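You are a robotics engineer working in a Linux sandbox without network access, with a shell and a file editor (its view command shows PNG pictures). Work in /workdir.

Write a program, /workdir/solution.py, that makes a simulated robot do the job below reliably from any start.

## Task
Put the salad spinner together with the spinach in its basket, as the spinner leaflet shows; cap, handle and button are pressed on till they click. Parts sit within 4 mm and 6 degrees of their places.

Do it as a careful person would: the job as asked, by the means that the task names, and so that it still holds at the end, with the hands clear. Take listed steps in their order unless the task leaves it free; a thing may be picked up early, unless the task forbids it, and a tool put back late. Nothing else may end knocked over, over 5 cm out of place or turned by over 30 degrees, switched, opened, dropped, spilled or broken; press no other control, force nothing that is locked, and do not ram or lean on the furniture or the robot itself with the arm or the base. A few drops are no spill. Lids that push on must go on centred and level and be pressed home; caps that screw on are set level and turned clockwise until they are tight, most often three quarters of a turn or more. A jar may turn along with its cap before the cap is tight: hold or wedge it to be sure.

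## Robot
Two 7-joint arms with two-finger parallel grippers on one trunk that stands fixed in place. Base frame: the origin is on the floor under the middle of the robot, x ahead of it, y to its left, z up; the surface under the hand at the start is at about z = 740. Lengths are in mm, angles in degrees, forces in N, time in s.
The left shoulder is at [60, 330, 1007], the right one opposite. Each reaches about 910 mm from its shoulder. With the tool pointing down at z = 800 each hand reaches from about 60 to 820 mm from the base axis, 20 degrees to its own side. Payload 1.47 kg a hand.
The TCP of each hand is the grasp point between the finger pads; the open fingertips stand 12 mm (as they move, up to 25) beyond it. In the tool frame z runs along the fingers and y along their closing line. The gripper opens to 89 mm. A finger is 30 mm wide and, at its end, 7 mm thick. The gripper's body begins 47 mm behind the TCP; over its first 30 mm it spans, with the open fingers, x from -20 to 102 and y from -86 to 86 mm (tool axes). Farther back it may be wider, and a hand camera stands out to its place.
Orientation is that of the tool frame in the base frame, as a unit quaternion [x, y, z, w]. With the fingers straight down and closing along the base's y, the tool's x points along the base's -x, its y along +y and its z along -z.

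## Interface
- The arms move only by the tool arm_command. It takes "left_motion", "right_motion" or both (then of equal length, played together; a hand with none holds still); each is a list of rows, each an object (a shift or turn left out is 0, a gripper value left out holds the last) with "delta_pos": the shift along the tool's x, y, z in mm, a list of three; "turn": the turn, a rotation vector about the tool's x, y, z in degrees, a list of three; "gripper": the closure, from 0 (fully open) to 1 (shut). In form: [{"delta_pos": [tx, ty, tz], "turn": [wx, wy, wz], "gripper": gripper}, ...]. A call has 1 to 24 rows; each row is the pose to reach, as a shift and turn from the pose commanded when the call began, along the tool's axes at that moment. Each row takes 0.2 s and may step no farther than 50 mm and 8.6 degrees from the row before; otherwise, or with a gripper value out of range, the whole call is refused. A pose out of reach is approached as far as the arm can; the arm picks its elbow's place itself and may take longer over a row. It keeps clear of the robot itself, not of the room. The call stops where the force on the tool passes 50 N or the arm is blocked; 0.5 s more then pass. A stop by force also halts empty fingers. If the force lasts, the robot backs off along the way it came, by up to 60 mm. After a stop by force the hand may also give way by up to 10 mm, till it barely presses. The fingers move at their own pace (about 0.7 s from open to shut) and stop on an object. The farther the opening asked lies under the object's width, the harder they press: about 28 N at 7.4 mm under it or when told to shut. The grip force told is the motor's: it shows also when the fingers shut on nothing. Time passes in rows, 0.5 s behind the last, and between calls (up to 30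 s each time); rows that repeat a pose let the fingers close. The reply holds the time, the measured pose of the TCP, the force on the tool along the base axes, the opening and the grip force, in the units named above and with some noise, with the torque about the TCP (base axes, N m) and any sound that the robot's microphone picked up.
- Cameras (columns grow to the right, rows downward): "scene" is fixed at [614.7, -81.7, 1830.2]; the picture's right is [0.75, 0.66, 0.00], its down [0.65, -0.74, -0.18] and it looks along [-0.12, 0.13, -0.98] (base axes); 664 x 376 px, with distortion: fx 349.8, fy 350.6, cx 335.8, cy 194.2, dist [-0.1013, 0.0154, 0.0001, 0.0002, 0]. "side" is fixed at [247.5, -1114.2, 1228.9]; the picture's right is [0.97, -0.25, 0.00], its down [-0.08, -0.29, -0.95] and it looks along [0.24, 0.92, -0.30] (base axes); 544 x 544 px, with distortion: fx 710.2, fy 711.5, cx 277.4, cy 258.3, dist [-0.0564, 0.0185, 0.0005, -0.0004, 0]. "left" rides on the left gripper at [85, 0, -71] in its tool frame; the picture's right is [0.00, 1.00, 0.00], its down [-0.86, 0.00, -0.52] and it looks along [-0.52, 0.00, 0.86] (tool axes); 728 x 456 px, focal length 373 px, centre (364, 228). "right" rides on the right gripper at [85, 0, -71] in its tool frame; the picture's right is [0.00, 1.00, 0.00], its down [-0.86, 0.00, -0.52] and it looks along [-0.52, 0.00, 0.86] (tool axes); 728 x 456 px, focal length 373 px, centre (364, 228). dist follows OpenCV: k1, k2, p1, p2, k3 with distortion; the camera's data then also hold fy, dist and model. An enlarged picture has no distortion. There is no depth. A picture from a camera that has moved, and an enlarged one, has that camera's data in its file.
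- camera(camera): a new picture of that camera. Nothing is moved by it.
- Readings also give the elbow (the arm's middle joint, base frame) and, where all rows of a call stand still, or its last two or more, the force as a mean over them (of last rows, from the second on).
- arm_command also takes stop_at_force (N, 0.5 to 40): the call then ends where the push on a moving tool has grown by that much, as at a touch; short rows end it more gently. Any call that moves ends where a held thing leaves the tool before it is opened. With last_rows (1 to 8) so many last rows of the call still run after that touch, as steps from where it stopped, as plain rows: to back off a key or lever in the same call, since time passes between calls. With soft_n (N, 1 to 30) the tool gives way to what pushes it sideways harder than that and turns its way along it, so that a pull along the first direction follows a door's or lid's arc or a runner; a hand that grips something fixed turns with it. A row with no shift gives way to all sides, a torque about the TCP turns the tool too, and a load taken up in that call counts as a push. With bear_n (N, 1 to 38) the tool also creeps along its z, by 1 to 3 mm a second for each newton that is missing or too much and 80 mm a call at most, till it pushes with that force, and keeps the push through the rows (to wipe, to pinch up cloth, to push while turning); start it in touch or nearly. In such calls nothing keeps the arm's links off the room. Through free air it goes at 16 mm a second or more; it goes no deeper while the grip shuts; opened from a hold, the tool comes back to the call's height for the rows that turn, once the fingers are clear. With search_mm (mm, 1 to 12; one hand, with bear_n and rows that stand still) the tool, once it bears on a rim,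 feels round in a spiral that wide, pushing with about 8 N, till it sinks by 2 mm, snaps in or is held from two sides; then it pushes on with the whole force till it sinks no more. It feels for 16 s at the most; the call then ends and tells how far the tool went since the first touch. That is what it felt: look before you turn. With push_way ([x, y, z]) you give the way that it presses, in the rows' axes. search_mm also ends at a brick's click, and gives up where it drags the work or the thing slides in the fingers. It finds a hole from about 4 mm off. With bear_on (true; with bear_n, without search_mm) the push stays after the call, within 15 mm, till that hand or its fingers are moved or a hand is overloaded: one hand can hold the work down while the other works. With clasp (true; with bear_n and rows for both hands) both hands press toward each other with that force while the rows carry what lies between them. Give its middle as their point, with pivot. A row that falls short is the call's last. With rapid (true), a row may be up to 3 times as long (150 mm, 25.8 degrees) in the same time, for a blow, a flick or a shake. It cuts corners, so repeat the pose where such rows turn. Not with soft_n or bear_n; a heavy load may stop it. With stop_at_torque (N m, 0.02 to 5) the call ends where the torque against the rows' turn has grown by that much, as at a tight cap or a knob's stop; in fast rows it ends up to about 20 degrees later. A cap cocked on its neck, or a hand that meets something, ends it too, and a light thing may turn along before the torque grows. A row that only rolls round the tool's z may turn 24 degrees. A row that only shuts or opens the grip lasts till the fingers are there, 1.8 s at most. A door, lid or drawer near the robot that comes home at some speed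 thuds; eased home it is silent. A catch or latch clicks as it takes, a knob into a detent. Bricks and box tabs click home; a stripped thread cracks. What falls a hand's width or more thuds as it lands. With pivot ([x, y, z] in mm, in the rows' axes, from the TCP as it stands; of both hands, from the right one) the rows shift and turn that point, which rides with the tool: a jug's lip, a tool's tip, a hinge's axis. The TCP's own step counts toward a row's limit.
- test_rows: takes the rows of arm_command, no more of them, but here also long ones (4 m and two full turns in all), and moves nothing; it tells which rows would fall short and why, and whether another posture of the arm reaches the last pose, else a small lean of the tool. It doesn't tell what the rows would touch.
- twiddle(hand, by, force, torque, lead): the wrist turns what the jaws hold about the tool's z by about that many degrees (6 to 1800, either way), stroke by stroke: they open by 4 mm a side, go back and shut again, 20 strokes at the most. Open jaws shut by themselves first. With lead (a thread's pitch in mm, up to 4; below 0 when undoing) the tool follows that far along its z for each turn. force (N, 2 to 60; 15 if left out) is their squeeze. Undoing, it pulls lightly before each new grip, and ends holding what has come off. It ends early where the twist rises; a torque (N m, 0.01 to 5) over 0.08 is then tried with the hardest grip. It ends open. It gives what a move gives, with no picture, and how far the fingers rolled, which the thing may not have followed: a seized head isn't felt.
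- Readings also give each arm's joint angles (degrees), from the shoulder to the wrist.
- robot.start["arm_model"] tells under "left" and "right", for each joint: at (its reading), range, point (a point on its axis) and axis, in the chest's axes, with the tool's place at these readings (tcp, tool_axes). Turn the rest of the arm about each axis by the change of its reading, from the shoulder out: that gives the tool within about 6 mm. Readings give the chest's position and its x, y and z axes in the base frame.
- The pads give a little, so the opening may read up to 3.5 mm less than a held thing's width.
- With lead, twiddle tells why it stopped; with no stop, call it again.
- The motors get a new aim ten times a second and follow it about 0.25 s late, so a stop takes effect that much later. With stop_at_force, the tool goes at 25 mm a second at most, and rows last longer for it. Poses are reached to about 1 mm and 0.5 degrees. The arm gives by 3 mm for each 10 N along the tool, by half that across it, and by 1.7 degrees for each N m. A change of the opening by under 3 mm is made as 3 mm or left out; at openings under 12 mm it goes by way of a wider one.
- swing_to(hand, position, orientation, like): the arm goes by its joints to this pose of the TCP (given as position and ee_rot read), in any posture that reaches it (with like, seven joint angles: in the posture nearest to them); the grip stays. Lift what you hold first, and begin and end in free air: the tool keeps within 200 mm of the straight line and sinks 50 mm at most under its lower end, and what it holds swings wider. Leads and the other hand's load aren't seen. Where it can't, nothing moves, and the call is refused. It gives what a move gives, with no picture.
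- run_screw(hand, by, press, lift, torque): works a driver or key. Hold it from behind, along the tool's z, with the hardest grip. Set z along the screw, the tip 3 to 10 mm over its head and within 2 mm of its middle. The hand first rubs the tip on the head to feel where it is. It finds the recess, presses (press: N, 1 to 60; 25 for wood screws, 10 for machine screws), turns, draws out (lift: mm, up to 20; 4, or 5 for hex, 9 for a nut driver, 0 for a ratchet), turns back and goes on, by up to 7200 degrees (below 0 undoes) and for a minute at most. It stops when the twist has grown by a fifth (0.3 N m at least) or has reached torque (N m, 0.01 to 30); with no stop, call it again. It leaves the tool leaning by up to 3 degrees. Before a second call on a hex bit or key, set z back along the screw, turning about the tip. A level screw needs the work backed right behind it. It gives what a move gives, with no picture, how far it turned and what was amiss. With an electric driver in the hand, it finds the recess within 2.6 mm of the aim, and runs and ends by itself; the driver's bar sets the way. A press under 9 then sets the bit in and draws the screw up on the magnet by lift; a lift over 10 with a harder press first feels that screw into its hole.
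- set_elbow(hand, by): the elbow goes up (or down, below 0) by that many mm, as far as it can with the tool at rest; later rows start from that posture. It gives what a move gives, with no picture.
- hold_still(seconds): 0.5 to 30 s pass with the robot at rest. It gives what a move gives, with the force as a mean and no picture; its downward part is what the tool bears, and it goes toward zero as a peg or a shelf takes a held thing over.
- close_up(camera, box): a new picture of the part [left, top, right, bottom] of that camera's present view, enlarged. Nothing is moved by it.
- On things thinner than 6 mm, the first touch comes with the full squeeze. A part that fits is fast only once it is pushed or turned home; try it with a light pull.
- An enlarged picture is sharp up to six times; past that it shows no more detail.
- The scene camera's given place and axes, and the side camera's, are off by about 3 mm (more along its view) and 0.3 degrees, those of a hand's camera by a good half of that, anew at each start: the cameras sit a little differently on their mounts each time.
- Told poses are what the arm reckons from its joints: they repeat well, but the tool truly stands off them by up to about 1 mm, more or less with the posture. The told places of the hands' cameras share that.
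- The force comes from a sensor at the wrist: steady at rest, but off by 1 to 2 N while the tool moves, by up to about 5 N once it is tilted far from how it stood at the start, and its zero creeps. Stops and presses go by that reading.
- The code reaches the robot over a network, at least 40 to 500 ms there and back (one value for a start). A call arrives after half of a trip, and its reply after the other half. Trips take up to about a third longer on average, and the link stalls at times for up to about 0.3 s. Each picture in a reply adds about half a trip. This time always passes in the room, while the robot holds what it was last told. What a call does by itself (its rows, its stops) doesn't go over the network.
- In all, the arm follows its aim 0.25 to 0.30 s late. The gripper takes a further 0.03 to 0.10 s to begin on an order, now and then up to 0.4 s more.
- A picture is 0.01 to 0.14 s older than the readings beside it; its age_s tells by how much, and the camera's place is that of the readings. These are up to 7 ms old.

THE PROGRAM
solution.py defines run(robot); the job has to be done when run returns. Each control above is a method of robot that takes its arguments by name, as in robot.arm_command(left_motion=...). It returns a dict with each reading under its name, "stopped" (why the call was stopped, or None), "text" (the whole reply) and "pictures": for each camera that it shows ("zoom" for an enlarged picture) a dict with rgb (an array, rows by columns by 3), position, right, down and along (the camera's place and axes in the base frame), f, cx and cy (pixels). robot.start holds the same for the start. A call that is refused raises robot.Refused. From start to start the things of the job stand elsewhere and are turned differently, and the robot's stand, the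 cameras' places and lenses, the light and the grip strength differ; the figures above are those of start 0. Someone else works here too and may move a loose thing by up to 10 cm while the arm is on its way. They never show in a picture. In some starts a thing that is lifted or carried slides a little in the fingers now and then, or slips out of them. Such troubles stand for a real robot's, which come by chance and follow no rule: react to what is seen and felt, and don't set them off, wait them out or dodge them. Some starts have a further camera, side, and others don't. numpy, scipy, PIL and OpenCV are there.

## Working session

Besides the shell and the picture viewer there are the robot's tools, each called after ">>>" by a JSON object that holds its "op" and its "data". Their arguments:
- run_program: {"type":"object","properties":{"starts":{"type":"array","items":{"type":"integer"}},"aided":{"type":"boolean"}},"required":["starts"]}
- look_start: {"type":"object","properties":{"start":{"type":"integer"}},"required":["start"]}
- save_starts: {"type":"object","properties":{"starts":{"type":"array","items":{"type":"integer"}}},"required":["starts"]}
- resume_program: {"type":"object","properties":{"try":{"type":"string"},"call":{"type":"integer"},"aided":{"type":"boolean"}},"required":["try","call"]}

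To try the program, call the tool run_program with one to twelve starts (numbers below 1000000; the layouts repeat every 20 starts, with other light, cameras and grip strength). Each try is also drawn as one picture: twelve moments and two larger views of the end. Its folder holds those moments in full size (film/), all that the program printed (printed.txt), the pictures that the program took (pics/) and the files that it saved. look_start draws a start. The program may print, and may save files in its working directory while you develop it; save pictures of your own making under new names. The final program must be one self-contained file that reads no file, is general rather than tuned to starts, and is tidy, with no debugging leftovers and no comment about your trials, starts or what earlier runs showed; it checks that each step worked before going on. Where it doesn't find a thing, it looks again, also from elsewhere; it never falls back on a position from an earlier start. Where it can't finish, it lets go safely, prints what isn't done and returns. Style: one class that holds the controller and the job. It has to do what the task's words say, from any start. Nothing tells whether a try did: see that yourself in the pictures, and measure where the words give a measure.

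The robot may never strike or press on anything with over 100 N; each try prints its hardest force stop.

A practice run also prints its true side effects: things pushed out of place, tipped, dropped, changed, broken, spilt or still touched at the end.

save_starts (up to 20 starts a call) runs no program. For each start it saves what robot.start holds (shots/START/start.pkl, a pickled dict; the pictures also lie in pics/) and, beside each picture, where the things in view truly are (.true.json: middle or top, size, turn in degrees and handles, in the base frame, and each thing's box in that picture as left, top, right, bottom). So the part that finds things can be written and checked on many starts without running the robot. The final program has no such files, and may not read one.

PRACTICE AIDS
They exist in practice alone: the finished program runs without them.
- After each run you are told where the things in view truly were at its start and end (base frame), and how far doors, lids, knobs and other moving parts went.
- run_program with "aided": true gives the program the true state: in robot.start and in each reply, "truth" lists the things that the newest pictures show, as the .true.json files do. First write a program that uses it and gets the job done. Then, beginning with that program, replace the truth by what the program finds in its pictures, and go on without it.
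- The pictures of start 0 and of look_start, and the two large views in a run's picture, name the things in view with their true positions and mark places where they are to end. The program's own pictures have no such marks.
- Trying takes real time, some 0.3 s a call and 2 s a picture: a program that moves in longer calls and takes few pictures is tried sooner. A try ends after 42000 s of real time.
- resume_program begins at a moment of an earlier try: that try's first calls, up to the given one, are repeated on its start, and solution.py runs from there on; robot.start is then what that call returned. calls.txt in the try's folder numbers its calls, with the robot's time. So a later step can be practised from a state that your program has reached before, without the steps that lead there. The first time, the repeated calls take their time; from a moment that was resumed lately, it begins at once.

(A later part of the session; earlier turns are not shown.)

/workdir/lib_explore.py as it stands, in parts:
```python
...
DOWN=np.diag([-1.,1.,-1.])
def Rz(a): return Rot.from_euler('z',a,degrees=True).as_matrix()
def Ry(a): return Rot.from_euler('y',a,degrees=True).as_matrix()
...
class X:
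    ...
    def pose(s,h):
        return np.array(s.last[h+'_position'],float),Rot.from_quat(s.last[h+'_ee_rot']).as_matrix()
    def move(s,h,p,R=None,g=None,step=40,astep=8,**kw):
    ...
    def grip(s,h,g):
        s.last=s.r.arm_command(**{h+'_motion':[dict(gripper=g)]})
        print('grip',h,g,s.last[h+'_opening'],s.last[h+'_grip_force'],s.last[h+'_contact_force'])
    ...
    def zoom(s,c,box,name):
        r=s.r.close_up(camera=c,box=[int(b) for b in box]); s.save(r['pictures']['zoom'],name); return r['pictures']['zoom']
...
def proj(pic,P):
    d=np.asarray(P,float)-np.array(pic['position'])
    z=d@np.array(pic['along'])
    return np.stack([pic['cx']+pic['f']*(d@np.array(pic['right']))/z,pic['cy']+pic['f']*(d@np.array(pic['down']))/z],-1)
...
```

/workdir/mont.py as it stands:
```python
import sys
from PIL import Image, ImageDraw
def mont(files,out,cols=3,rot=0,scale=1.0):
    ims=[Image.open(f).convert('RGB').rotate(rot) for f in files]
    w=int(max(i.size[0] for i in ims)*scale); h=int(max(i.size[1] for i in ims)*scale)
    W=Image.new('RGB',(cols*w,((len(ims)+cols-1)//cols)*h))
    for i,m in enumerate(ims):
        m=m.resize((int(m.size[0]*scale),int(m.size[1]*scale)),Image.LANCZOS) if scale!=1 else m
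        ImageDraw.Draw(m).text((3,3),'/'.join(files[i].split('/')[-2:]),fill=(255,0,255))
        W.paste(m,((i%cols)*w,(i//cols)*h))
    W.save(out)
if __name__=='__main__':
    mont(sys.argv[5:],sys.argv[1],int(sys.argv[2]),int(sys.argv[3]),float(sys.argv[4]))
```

View /workdir/v.png

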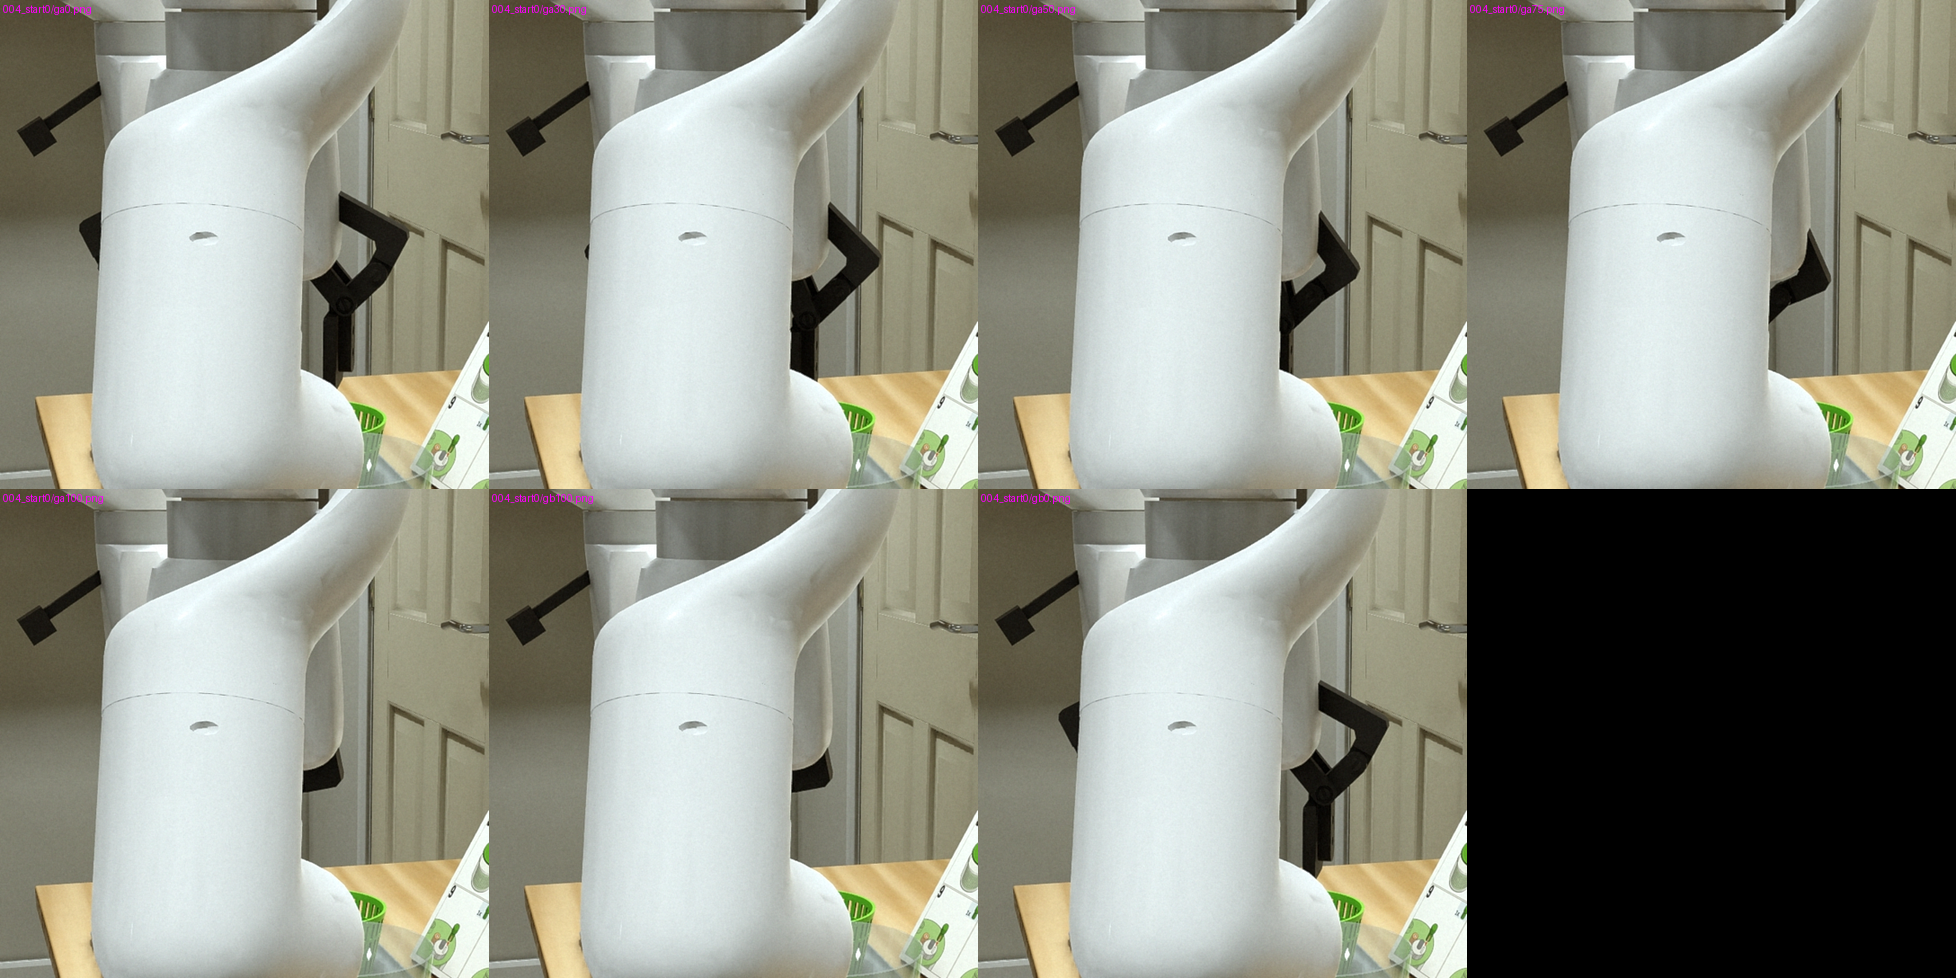

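View /workdir/v2.png

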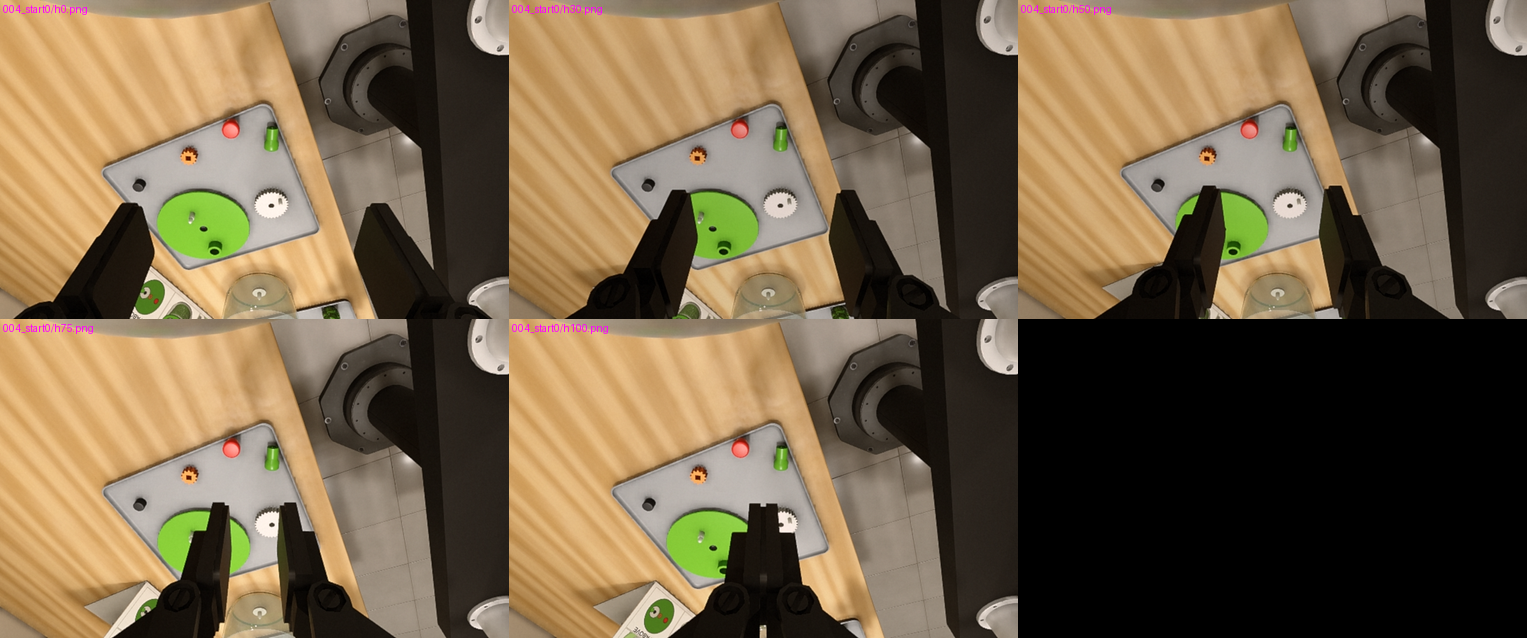

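```bash
cd /workdir; D=runs/004_start0; grep -E "joint|elbow" $D/printed.txt | head; cp lib_explore.py solution.py; cat >> solution.py <<'E'
def run(robot):
    x=X(robot)
    def show(h): print('   ',x.last[h+'_joint angles'],x.last[h+'_elbow'],x.last['time'])
    side=robot.start['pictures']['side']
    P=np.array([450,-330,1000.])
    x.move('right',P,DOWN); show('right')
    d=P-np.array(side['position']); az=np.degrees(np.arctan2(d[1],d[0]))
    u,v=proj(side,P+[0,0,60]); print(u,v,az)
    for nm,R in [('a',Rz(az)@DOWN),('b',Rz(az+90)@DOWN)]:
        x.move('right',P,R); show('right')
        for g in ([0,0.45,0.72,1] if nm=='a' else [1]):
            x.grip('right',g)
            x.zoom('side',[u-100,max(0,v-100),u+100,max(0,v-100)+200],f'g{nm}{int(g*100)}')
    for a in [200,240,280,320,280,200,120,60,0,-20,-40]:
        x.move('right',P,Rz(a)@DOWN); print(a); show('right')
    x.move('right',P,Rz(0)@DOWN); show('right')
    P=[500,330,1000]
    x.move('left',P,DOWN); show('left')
    for a in [40,80,120,160,200,240,280,320,280,200,120,60,0,-20,-40]:
        x.move('left',P,Rz(a)@DOWN); print(a); show('left')
    r=robot.test_rows(left_motion=[dict(delta_pos=[-400,0,0]),dict(delta_pos=[-100,0,0],turn=[0,60,0])]); print(r)
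E
```

```text
left_joint angles: [39.1, -17.3, -15.1, 122.1, -4.5, 74.7, -153.9]
left_elbow: [37.9, 364.9, 1302.0]
right_joint angles: [80.4, -94.3, -90.0, 134.6, -93.0, 92.8, -144.6]
right_elbow: [62.8, -627.0, 985.0]
right joints allow a turn about the tool's z of: [320.0, -30.0]
```

>>> {"op": "run_program", "data": {"starts": [0]}}

```text
start 0: the program ran to its end; ended at 72 s after 42 calls; force stops 0; side effects: none; picture: runs/005_start0/film.png
truly, at the start (base frame, mm): spinner bowl middle [584.0, 96.0, 788.0], turned -92.0 degrees; spinner basket middle [614.0, 298.0, 780.0], turned -90.0 degrees; bunch of fresh spinach middle [659.0, 424.0, 764.0], turned 21.0 degrees; bunch of fresh spinach middle [588.0, 425.0, 764.0], turned -30.0 degrees; bunch of fresh spinach middle [449.0, 229.0, 764.0], turned -46.0 degrees; drive disc middle [480.0, 402.0, 765.0], turned -90.0 degrees; spinner lid middle [601.0, -148.0, 760.0], turned -90.0 degrees; small gear middle [545.0, -300.0, 752.0], turned 61.0 degrees; crank wheel middle [459.0, -154.0, 757.0], turned -159.0 degrees; axle cap middle [655.0, -282.0, 751.0], turned 177.0 degrees; crank handle middle [411.0, -278.0, 755.0], turned -115.0 degrees; brake button middle [459.0, -322.0, 759.0], turned 1.0 degrees; grey tray middle [548.0, -190.0, 745.0], turned -90.0 degrees; grey tray middle [548.0, 350.0, 745.0], turned -90.0 degrees
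truly, at the end (base frame, mm): spinner bowl middle [584.0, 96.0, 788.0], turned -92.0 degrees; spinner basket middle [614.0, 298.0, 780.0], turned -90.0 degrees; bunch of fresh spinach middle [659.0, 424.0, 764.0], turned 21.0 degrees; bunch of fresh spinach middle [588.0, 425.0, 764.0], turned -30.0 degrees; bunch of fresh spinach middle [449.0, 229.0, 764.0], turned -46.0 degrees; drive disc middle [480.0, 402.0, 765.0], turned -90.0 degrees; spinner lid middle [601.0, -148.0, 760.0], turned -90.0 degrees; small gear middle [545.0, -300.0, 752.0], turned 61.0 degrees; crank wheel middle [459.0, -154.0, 757.0], turned -159.0 degrees; axle cap middle [655.0, -282.0, 751.0], turned 177.0 degrees; crank handle middle [411.0, -278.0, 755.0], turned -115.0 degrees; brake button middle [459.0, -322.0, 759.0], turned 1.0 degrees; grey tray middle [548.0, 350.0, 745.0], turned -90.0 degrees; grey tray middle [548.0, -190.0, 745.0], turned -90.0 degrees; spinner leaflet middle [843.0, 119.0, 873.0], turned -84.0 degrees
.0] 47.7
move left [ 500  330 1000] -> [500.0, 330.3, 1000.1] None [-0.1, 0.1, -0.2] 88.8
160
    [24.8, -7.6, -23.4, 119.1, -3.6, 67.7, -17.0] [77.0, 345.0, 1303.8] 49.5
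move left [ 500  330 1000] -> [500.2, 329.4, 999.8] None [0.2, -0.1, 0.2] 88.8
200
    [21.7, -7.1, -20.6, 118.7, -2.6, 68.2, 22.2] [79.2, 342.1, 1304.0] 51.3
move left [ 500  330 1000] -> [499.6, 330.1, 1000.5] None [0.0, 0.1, 0.1] 88.8
240
    [18.7, -7.4, -17.7, 119.1, -2.5, 67.8, 62.0] [76.8, 340.9, 1303.9] 53.0
move left [ 500  330 1000] -> [499.9, 329.5, 999.0] None [0.1, 0.1, 0.1] 88.8
280
    [15.7, -6.9, -14.9, 119.0, -2.1, 67.7, 101.6] [77.9, 339.0, 1304.1] 54.8
move left [ 500  330 1000] -> [500.6, 330.5, 1000.0] None [-0.1, -0.4, -0.2] 88.8
320
    [12.8, -6.9, -12.4, 118.8, -1.3, 67.9, 140.8] [78.0, 337.1, 1303.9] 56.8
move left [ 500  330 1000] -> [499.5, 330.1, 1000.5] None [0.1, 0.2, 0.2] 88.8
280
    [14.3, -7.0, -13.8, 118.8, -1.5, 68.1, 101.0] [78.0, 338.0, 1303.8] 58.5
move left [ 500  330 1000] -> [500.3, 330.5, 1000.1] None [0.0, 0.0, 0.0] 88.8
200
    [23.0, -7.4, -21.9, 119.0, -3.1, 67.8, 22.6] [77.0, 344.0, 1304.2] 61.3
move left [ 500  330 1000] -> [499.4, 329.7, 999.7] None [0.2, -0.2, 0.0] 88.8
120
    [26.5, -7.8, -25.0, 119.3, -3.8, 67.6, -56.7] [75.9, 347.0, 1304.0] 64.3
move left [ 500  330 1000] -> [500.2, 329.2, 1000.1] None [-0.2, 0.2, 0.1] 88.8
60
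    [34.2, -8.0, -32.4, 118.8, -4.5, 68.1, -116.6] [78.1, 352.0, 1303.0] 66.6
move left [ 500  330 1000] -> [500.0, 330.7, 999.7] None [0.1, 0.1, 0.0] 88.8
0
    [37.2, -8.3, -35.3, 118.8, -5.1, 68.1, -175.8] [77.9, 354.1, 1303.0] 69.0
move left [ 500  330 1000] -> [499.6, 329.5, 1000.1] None [-0.3, -0.3, 0.0] 88.8
-20
    [85.4, -31.4, -71.7, 117.1, -30.6, 76.1, -175.2] [98.9, 472.0, 1266.0] 70.5
move left [ 500  330 1000] -> [500.5, 330.1, 999.9] None [-0.1, -0.1, 0.1] 88.8
-40
    [102.8, -65.5, -66.3, 113.8, -57.6, 99.2, -175.2] [164.0, 571.2, 1148.0] 71.8
{'stopped': None, 'text': 'left hand would fall short: row 1, 2 (row 1: joint 7 at its end (1 is at the shoulder); short by 182.0 mm and 1.0 degrees; no clear posture reaches the last pose from here; it does with the tool turned by [12.0, -10.0, -26.0] degrees about the base axes)', 'left hand would fall short': 'row 1, 2 (row 1: joint 7 at its end (1 is at the shoulder); short by 182.0 mm and 1.0 degrees; no clear posture reaches the last pose from here; it does with the tool turned by [12.0, -10.0, -26.0] degrees about the base axes)', 'pictures': {}}
```

```bash
cd /workdir; D=runs/005_start0; head -52 $D/printed.txt | cut -c1-170; python3 mont.py v.png 3 0 1 $D/g{a0,a45,a72,a100,b100}.png
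```

```text
move right [ 450. -330. 1000.] -> [449.6, -329.8, 1000.1] None [-0.4, 0.4, -0.3] 88.8
    [70.9, -36.2, -57.6, 126.7, -30.8, 76.7, -153.3] [52.8, -487.0, 1259.8] 1.7
274.74946090842917 189.30013598968864 75.52108839839475
move right [ 450. -330. 1000.] -> [449.9, -330.1, 1000.4] None [-0.1, 0.0, 0.0] 88.8
    [138.2, -112.5, -28.7, 118.3, -84.0, 153.6, -175.3] [291.8, -503.0, 937.0] 5.0
grip right 0 88.8 0.1 [-0.1, 0.0, 0.0]
grip right 0.45 48.8 0.0 [-0.1, 0.0, 0.1]
grip right 0.72 24.8 0.1 [-0.1, 0.1, 0.1]
grip right 1 0.0 22.3 [-0.1, 0.0, 0.1]
move right [ 450. -330. 1000.] -> [449.9, -330.2, 1000.5] None [-0.1, 0.0, 0.1] 0.0
    [138.2, -112.5, -28.7, 118.3, -84.0, 153.6, -175.3] [291.8, -503.0, 937.0] 13.2
grip right 1 0.0 22.5 [-0.1, 0.1, 0.1]
move right [ 450. -330. 1000.] -> [449.9, -330.2, 1000.5] None [-0.2, 0.1, 0.1] 0.0
200
    [138.2, -112.5, -28.7, 118.3, -84.0, 153.6, -175.3] [291.8, -503.0, 937.0] 15.5
move right [ 450. -330. 1000.] -> [449.9, -330.2, 1000.5] None [-0.1, 0.1, 0.0] 0.0
240
    [138.2, -112.5, -28.7, 118.3, -84.0, 153.6, -175.3] [291.8, -503.0, 937.0] 16.4
move right [ 450. -330. 1000.] -> [450.0, -330.4, 999.3] None [-0.2, -0.2, -0.4] 0.0
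280
    [111.6, -90.9, -51.3, 120.5, -68.6, 123.2, -41.7] [205.9, -587.9, 1035.0] 20.8
move right [ 450. -330. 1000.] -> [449.8, -330.0, 1000.1] None [-0.1, 0.2, 0.2] 0.0
320
    [115.7, -95.5, -48.1, 120.0, -71.2, 128.5, -79.8] [222.9, -579.0, 1014.2] 22.8
move right [ 450. -330. 1000.] -> [450.2, -330.0, 1000.4] None [0.0, 0.2, -0.3] 0.0
280
    [112.2, -91.3, -50.8, 120.3, -68.9, 123.9, -41.4] [208.9, -586.0, 1033.1] 24.7
move right [ 450. -330. 1000.] -> [450.2, -329.8, 999.6] None [-0.3, 0.3, -0.1] 0.0
200
    [104.8, -81.5, -56.0, 121.3, -63.2, 113.5, 34.5] [175.0, -595.0, 1079.1] 27.5
move right [ 450. -330. 1000.] -> [450.3, -330.3, 1000.3] None [-0.1, 0.1, -0.2] 0.0
120
    [96.3, -69.5, -59.8, 123.0, -56.2, 101.7, 108.4] [134.0, -589.1, 1134.1] 30.3
move right [ 450. -330. 1000.] -> [449.5, -330.2, 999.7] None [-0.2, 0.1, 0.0] 0.0
60
    [89.0, -58.1, -61.8, 124.1, -48.4, 92.1, 161.9] [101.9, -566.0, 1183.2] 32.6
move right [ 450. -330. 1000.] -> [449.6, -330.2, 1000.8] None [-0.1, 0.1, -0.1] 0.0
0
    [-19.2, -17.7, 17.1, 128.6, 5.7, 68.0, 175.1] [26.0, -301.9, 1301.0] 35.8
move right [ 450. -330. 1000.] -> [450.5, -329.6, 999.5] None [0.0, 0.2, 0.0] 0.0
-20
    [-68.5, -33.5, 56.5, 126.6, 28.3, 75.5, 175.4] [50.0, -186.0, 1267.2] 37.2
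move right [ 450. -330. 1000.] -> [449.9, -330.6, 1000.0] None [-0.3, -0.1, -0.4] 0.0
-40
    [-91.6, -62.2, 61.3, 123.8, 51.2, 95.2, 175.3] [113.0, -84.0, 1166.1] 38.5
move right [ 450. -330. 1000.] -> [449.9, -329.6, 1000.4] None [-0.4, 0.2, -0.1] 0.0
    [-86.1, -53.6, 61.9, 124.5, 45.3, 88.8, 140.7] [90.9, -106.0, 1201.1] 40.3
move left [ 500  330 1000] -> [500.7, 330.2, 1000.3] None [0.1, -0.4, 0.4] 88.8
    [39.2, -8.5, -37.1, 118.7, -5.6, 68.1, -175.4] [78.8, 356.2, 1303.1] 42.0
move left [ 500  330 1000] -> [499.7, 329.4, 999.6] None [0.1, 0.0, 0.0] 88.8
40
    [35.2, -8.4, -33.2, 119.1, -5.0, 67.8, -135.8] [77.1, 353.0, 1303.0] 43.8
```

View /workdir/v.png

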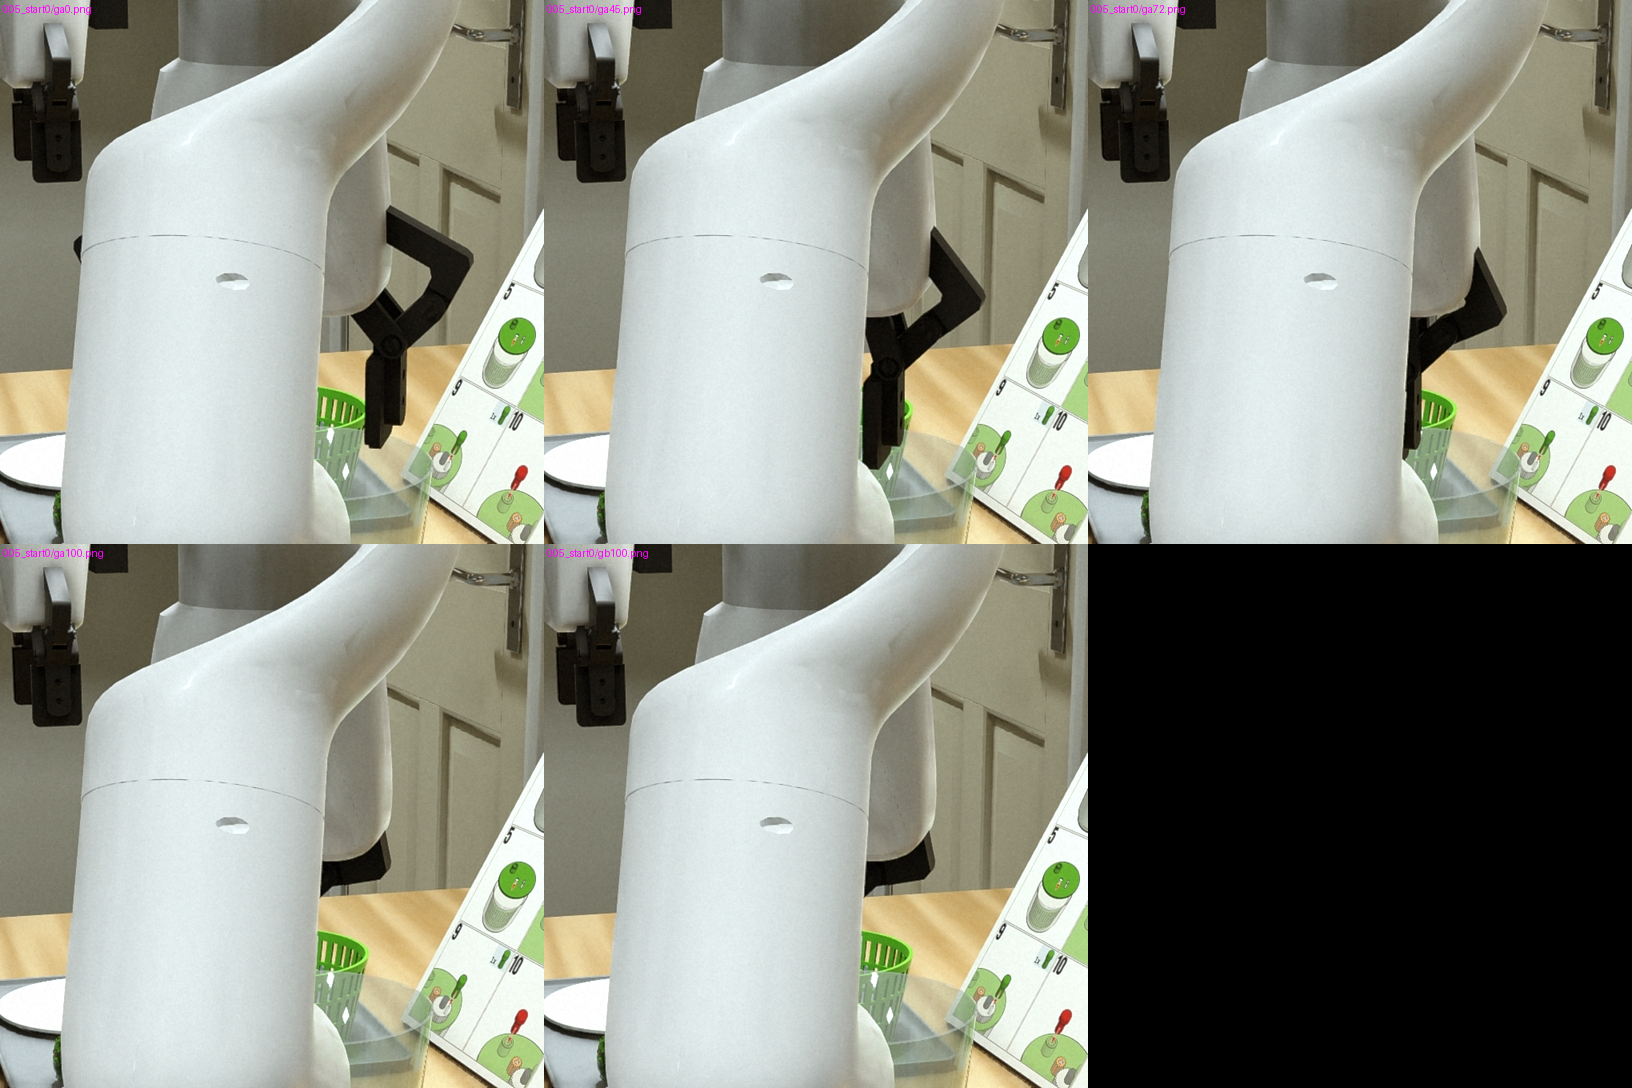

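```bash
cd /workdir; cp lib_explore.py solution.py; cat >> solution.py <<'E'
def run(robot):
    x=X(robot)
    def show(h): print('   ',x.last[h+'_joint angles'],x.last[h+'_elbow'],x.last['time'])
    side=robot.start['pictures']['side']
    P=np.array([480,-230,1060.])
    x.move('left',[400,400,1100],DOWN)
    x.move('right',P,DOWN); show('right')
    d=P-np.array(side['position']); az=np.degrees(np.arctan2(d[1],d[0])); el=np.degrees(np.arctan2(d[2],np.hypot(d[0],d[1])))
    u,v=proj(side,P+[0,0,60]); print(u,v,az,el)
    T=Rz(az)@Ry(-el)@Rz(-az)
    for nm,R in [('b',Rz(az-90)@DOWN),('a',Rz(az-180)@DOWN)]:
        x.move('right',P,T@R); show('right')
        for g in ([0,0.45,0.72,1] if nm=='a' else [1]):
            x.grip('right',g)
            pic=x.zoom('side',[u-90,max(0,v-90),u+90,max(0,v-90)+180],f'g{nm}{int(g*100)}')
            p,RR=x.pose('right')
            im=cv2.resize(pic['rgb'][:,:,::-1],None,fx=1.5,fy=1.5,interpolation=cv2.INTER_CUBIC)
            im=(255*(im/255.)**0.6).astype(np.uint8)
            ax=RR[:,1] if nm=='a' else RR[:,0]
            for a in range(-100,101,20):
                for z in range(-160,41,20):
                    q=(proj(pic,p+ax*a+RR[:,2]*z)+0.5)*1.5-0.5
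                    cv2.circle(im,(int(q[0]),int(q[1])),4 if a==0 and z==0 else 2,(0,0,255),-1)
            cv2.imwrite(f'o{nm}{int(g*100)}.png',im)
E
```

```text
(no output)
```

>>> {"op": "run_program", "data": {"starts": [0]}}

```text
start 0: the program ran to its end; ended at 17 s after 14 calls; force stops 0; side effects: none; picture: runs/006_start0/film.png
truly, at the start (base frame, mm): spinner bowl middle [584.0, 96.0, 788.0], turned -92.0 degrees; spinner basket middle [614.0, 298.0, 780.0], turned -90.0 degrees; bunch of fresh spinach middle [659.0, 424.0, 764.0], turned 21.0 degrees; bunch of fresh spinach middle [588.0, 425.0, 764.0], turned -30.0 degrees; bunch of fresh spinach middle [449.0, 229.0, 764.0], turned -46.0 degrees; drive disc middle [480.0, 402.0, 765.0], turned -90.0 degrees; spinner lid middle [601.0, -148.0, 760.0], turned -90.0 degrees; small gear middle [545.0, -300.0, 752.0], turned 61.0 degrees; crank wheel middle [459.0, -154.0, 757.0], turned -159.0 degrees; axle cap middle [655.0, -282.0, 751.0], turned 177.0 degrees; crank handle middle [411.0, -278.0, 755.0], turned -115.0 degrees; brake button middle [459.0, -322.0, 759.0], turned 1.0 degrees; grey tray middle [548.0, -190.0, 745.0], turned -90.0 degrees; grey tray middle [548.0, 350.0, 745.0], turned -90.0 degrees
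truly, at the end (base frame, mm): spinner bowl middle [584.0, 96.0, 788.0], turned -92.0 degrees; spinner basket middle [614.0, 298.0, 780.0], turned -90.0 degrees; bunch of fresh spinach middle [659.0, 424.0, 764.0], turned 21.0 degrees; bunch of fresh spinach middle [588.0, 425.0, 764.0], turned -30.0 degrees; bunch of fresh spinach middle [449.0, 229.0, 764.0], turned -46.0 degrees; drive disc middle [480.0, 402.0, 765.0], turned -90.0 degrees; spinner lid middle [601.0, -148.0, 760.0], turned -90.0 degrees; small gear middle [545.0, -300.0, 752.0], turned 61.0 degrees; crank wheel middle [459.0, -154.0, 757.0], turned -159.0 degrees; axle cap middle [655.0, -282.0, 751.0], turned 177.0 degrees; crank handle middle [411.0, -278.0, 755.0], turned -115.0 degrees; brake button middle [459.0, -322.0, 759.0], turned 1.0 degrees; grey tray middle [548.0, -190.0, 745.0], turned -90.0 degrees; grey tray middle [548.0, 350.0, 745.0], turned -90.0 degrees
move left [ 400  400 1100] -> [400.1, 399.4, 1099.8] None [0.2, -0.7, 0.1] 88.8
move right [ 480. -230. 1060.] -> [479.6, -229.6, 1060.3] None [-0.2, 0.3, -0.1] 88.8
    [82.5, -20.7, -58.7, 111.1, -17.7, 80.5, -151.6] [94.0, -413.1, 1291.1] 3.1
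277.85168330917327 126.21095102783639 75.26760139226155 -10.466823181587403
move right [ 480. -230. 1060.] -> [479.8, -230.6, 1060.3] None [-0.4, -0.2, -0.1] 88.8
    [81.2, -9.8, -57.9, 106.1, -16.7, 85.9, -138.9] [100.9, -359.1, 1299.9] 4.4
grip right 1 0.0 22.5 [-0.4, 0.1, -0.2]
move right [ 480. -230. 1060.] -> [480.4, -231.2, 1059.7] None [0.1, -0.1, -0.3] 0.0
    [73.4, -7.4, -51.9, 105.7, -14.0, 85.7, -51.5] [98.0, -347.1, 1302.2] 9.6
grip right 0 88.8 0.0 [-0.1, 0.0, -0.2]
grip right 0.45 48.8 0.0 [-0.1, 0.1, -0.2]
grip right 0.72 24.8 0.0 [-0.1, 0.1, -0.1]
grip right 1 0.0 22.9 [-0.2, 0.1, -0.2]
```

```bash
cd /workdir; D=$(ls -d runs/* | tail -1); python3 mont.py v.png 3 0 0.8 $D/o{a0,a45,a72,a100,b100}.png
```

```text
(no output)
```

View /workdir/v.png

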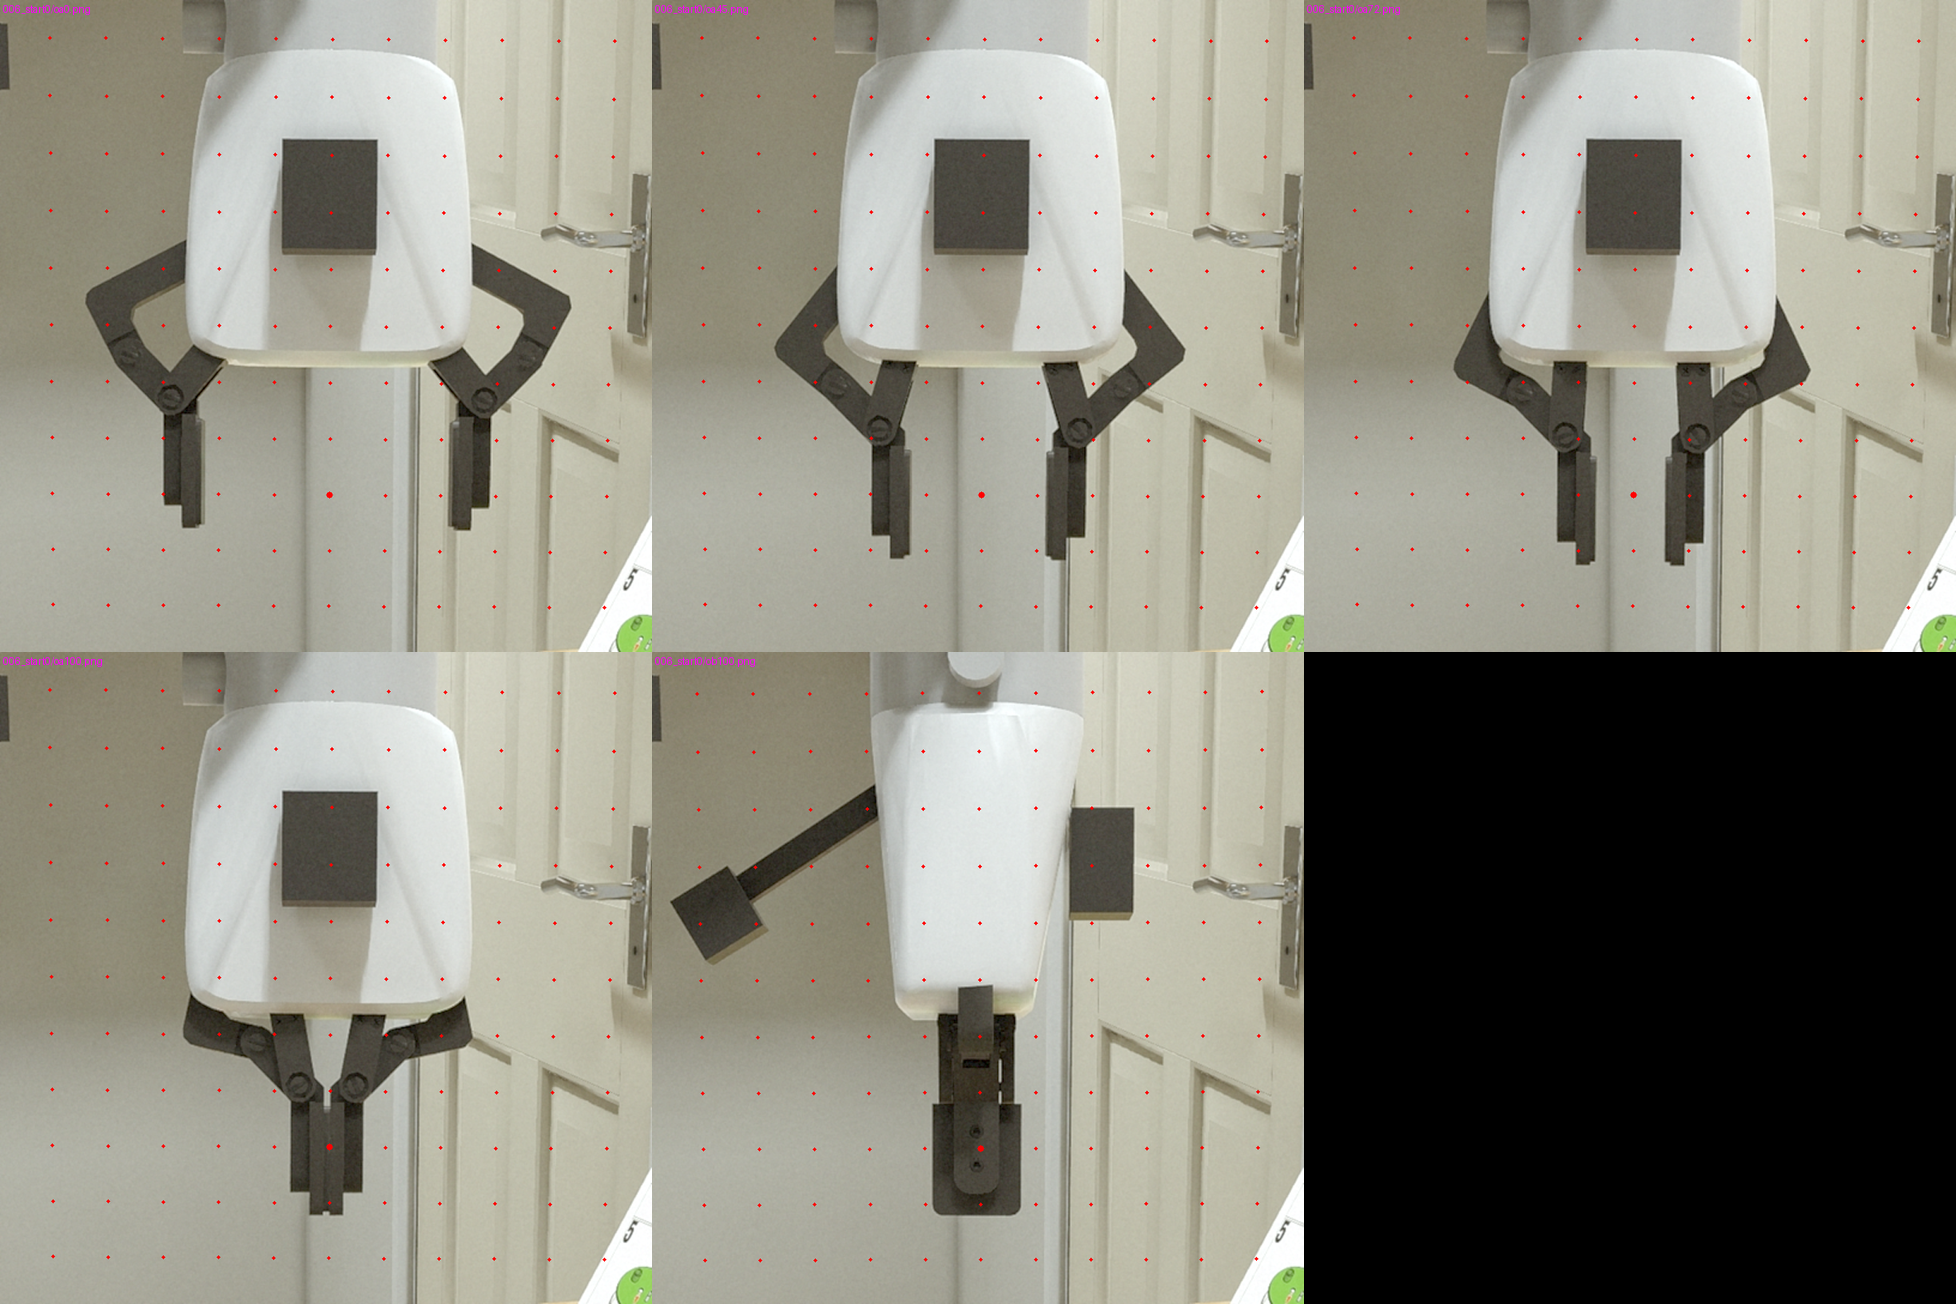

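```bash
cd /workdir
cat > t3.py <<'E'
import pickle,numpy as np
from scipy.spatial.transform import Rotation as Rot
np.set_printoptions(precision=3,suppress=True,linewidth=200)
for s in range(8):
    d=pickle.load(open(f'shots/{s}/start.pkl','rb'))
    for h in ['left','right']:
        p=np.array(d[h+'_position']);R=Rot.from_quat(d[h+'_ee_rot']).as_matrix();c=d['pictures'][h]
        print(s,h,R.T@(np.array(c['position'])-p),R.T@c['right'],R.T@c['along'],c['f'],c['rgb'].shape,[k for k in c if k not in('rgb','position','right','down','along','f','cx','cy')])
    print('   ',{k:(v['f'],v['rgb'].shape) for k,v in d['pictures'].items()})
E
python3 t3.py
cp lib_explore.py solution.py; cat >> solution.py <<'E'
def run(robot):
    x=X(robot)
    h='right'
    p,R=x.pose(h); cmd=p.copy()
    def go(t,n=None,hold=0,**kw):
        nonlocal cmd
        d=R.T@(np.array(t)-cmd); n=n or max(1,int(np.ceil(np.linalg.norm(d)/40)))
        r=robot.arm_command(right_motion=[dict(delta_pos=(d*min(i,n)/n).tolist()) for i in range(1,n+1+hold)],**kw)
        dd=np.array(t)-cmd; cmd=np.array(t,float)
        print(np.round(dd,1),'err',np.round(np.array(r['right_position'])-cmd,2),r['right_ee_rot'],r['time'],r['stopped'])
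    B=np.array([560,-60,930.])
    go(B); go(B); go(B)
    for i in range(6): go(cmd+[0.2,0,0])
    for i in range(6): go(cmd+[0,-0.3,0])
    for i in range(4): go(cmd+[0,0,-5])
    for i in range(3): go(cmd+[0,0,-5],n=5)
    go(cmd+[0,0,30]); go(cmd+[0,0,-30],hold=3); go(cmd+[0,0,30]); go(cmd+[0,0,-30],n=10,stop_at_force=5)
    for i in range(2):
        go(B+[-100,-100,50]); go(B)
    r=robot.hold_still(seconds=1); print(np.array(r['right_position'])-cmd)
    r=robot.camera(camera='right'); print(r['text'])
E
```

```text
0 left [ 84.445  -0.505 -71.33 ] [0.    1.    0.001] [-0.517 -0.     0.856] 373.4 (456, 728, 3) ['age_s']
0 right [ 86.157   0.872 -70.672] [-0.     1.     0.001] [-0.515 -0.001  0.857] 373.4 (456, 728, 3) ['age_s']
    {'scene': (349.8, (376, 664, 3)), 'right': (373.4, (456, 728, 3)), 'left': (373.4, (456, 728, 3)), 'side': (710.2, (544, 544, 3))}
1 left [ 85.4  -0.4 -71.3] [ 0.001  1.    -0.001] [-0.517  0.002  0.856] 373.4 (456, 728, 3) ['age_s']
1 right [ 84.2     0.741 -70.499] [ 0.001  1.    -0.001] [-0.518  0.001  0.856] 373.4 (456, 728, 3) ['age_s']
    {'scene': (384.1, (376, 664, 3)), 'right': (373.4, (456, 728, 3)), 'left': (373.4, (456, 728, 3)), 'side': (710.2, (544, 544, 3))}
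2 left [ 85.758  -0.428 -71.672] [-0.001  1.     0.001] [-0.517 -0.001  0.856] 373.4 (456, 728, 3) ['age_s']
2 right [ 84.416   1.028 -70.74 ] [-0.     1.     0.001] [-0.518 -0.001  0.856] 373.4 (456, 728, 3) ['age_s']
    {'scene': (420.5, (376, 664, 3)), 'right': (373.4, (456, 728, 3)), 'left': (373.4, (456, 728, 3)), 'side': (710.2, (544, 544, 3))}
3 left [ 84.457  -0.231 -71.669] [-0.001  1.    -0.001] [-0.516  0.     0.856] 373.4 (456, 728, 3) ['age_s']
3 right [ 86.159   0.059 -70.573] [-0.     1.    -0.002] [-0.515  0.002  0.857] 373.4 (456, 728, 3) ['age_s']
    {'scene': (462.3, (376, 664, 3)), 'right': (373.4, (456, 728, 3)), 'left': (373.4, (456, 728, 3)), 'side': (710.2, (544, 544, 3))}
4 left [ 84.4   0.4 -71.4] [ 0.002  1.    -0.001] [-0.518  0.002  0.856] 373.4 (456, 728, 3) ['age_s']
4 right [ 86.3  -0.8 -70.7] [0.002 1.    0.   ] [-0.517  0.001  0.856] 373.4 (456, 728, 3) ['age_s']
    {'scene': (412.0, (376, 664, 3)), 'right': (373.4, (456, 728, 3)), 'left': (373.4, (456, 728, 3)), 'side': (572.8, (544, 544, 3))}
5 left [ 85.241  -0.641 -71.33 ] [-0.     1.    -0.001] [-0.517  0.001  0.856] 373.4 (456, 728, 3) ['age_s']
5 right [ 84.8   1.1 -70.4] [-0.001  1.    -0.001] [-0.517  0.     0.856] 373.4 (456, 728, 3) ['age_s']
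    {'scene': (379.1, (376, 664, 3)), 'right': (373.4, (456, 728, 3)), 'left': (373.4, (456, 728, 3)), 'side': (659.1, (544, 544, 3))}
6 left [ 84.599   0.469 -71.3  ] [-0.     1.     0.001] [-0.517 -0.001  0.856] 373.4 (456, 728, 3) ['age_s']
6 right [ 85.601  -0.529 -70.8  ] [-0.     1.     0.001] [-0.517 -0.001  0.856] 373.4 (456, 728, 3) ['age_s']
    {'scene': (396.9, (376, 664, 3)), 'right': (373.4, (456, 728, 3)), 'left': (373.4, (456, 728, 3)), 'side': (633.0, (544, 544, 3))}
7 left [ 85.6   0.2 -71.6] [-0.     1.     0.002] [-0.515 -0.002  0.857] 373.4 (456, 728, 3) ['age_s']
7 right [ 84.1  -0.3 -70.7] [-0.001  1.     0.002] [-0.516 -0.002  0.856] 373.4 (456, 728, 3) ['age_s']
    {'scene': (477.0, (376, 664, 3)), 'right': (373.4, (456, 728, 3)), 'left': (373.4, (456, 728, 3)), 'side': (634.2, (544, 544, 3))}
```

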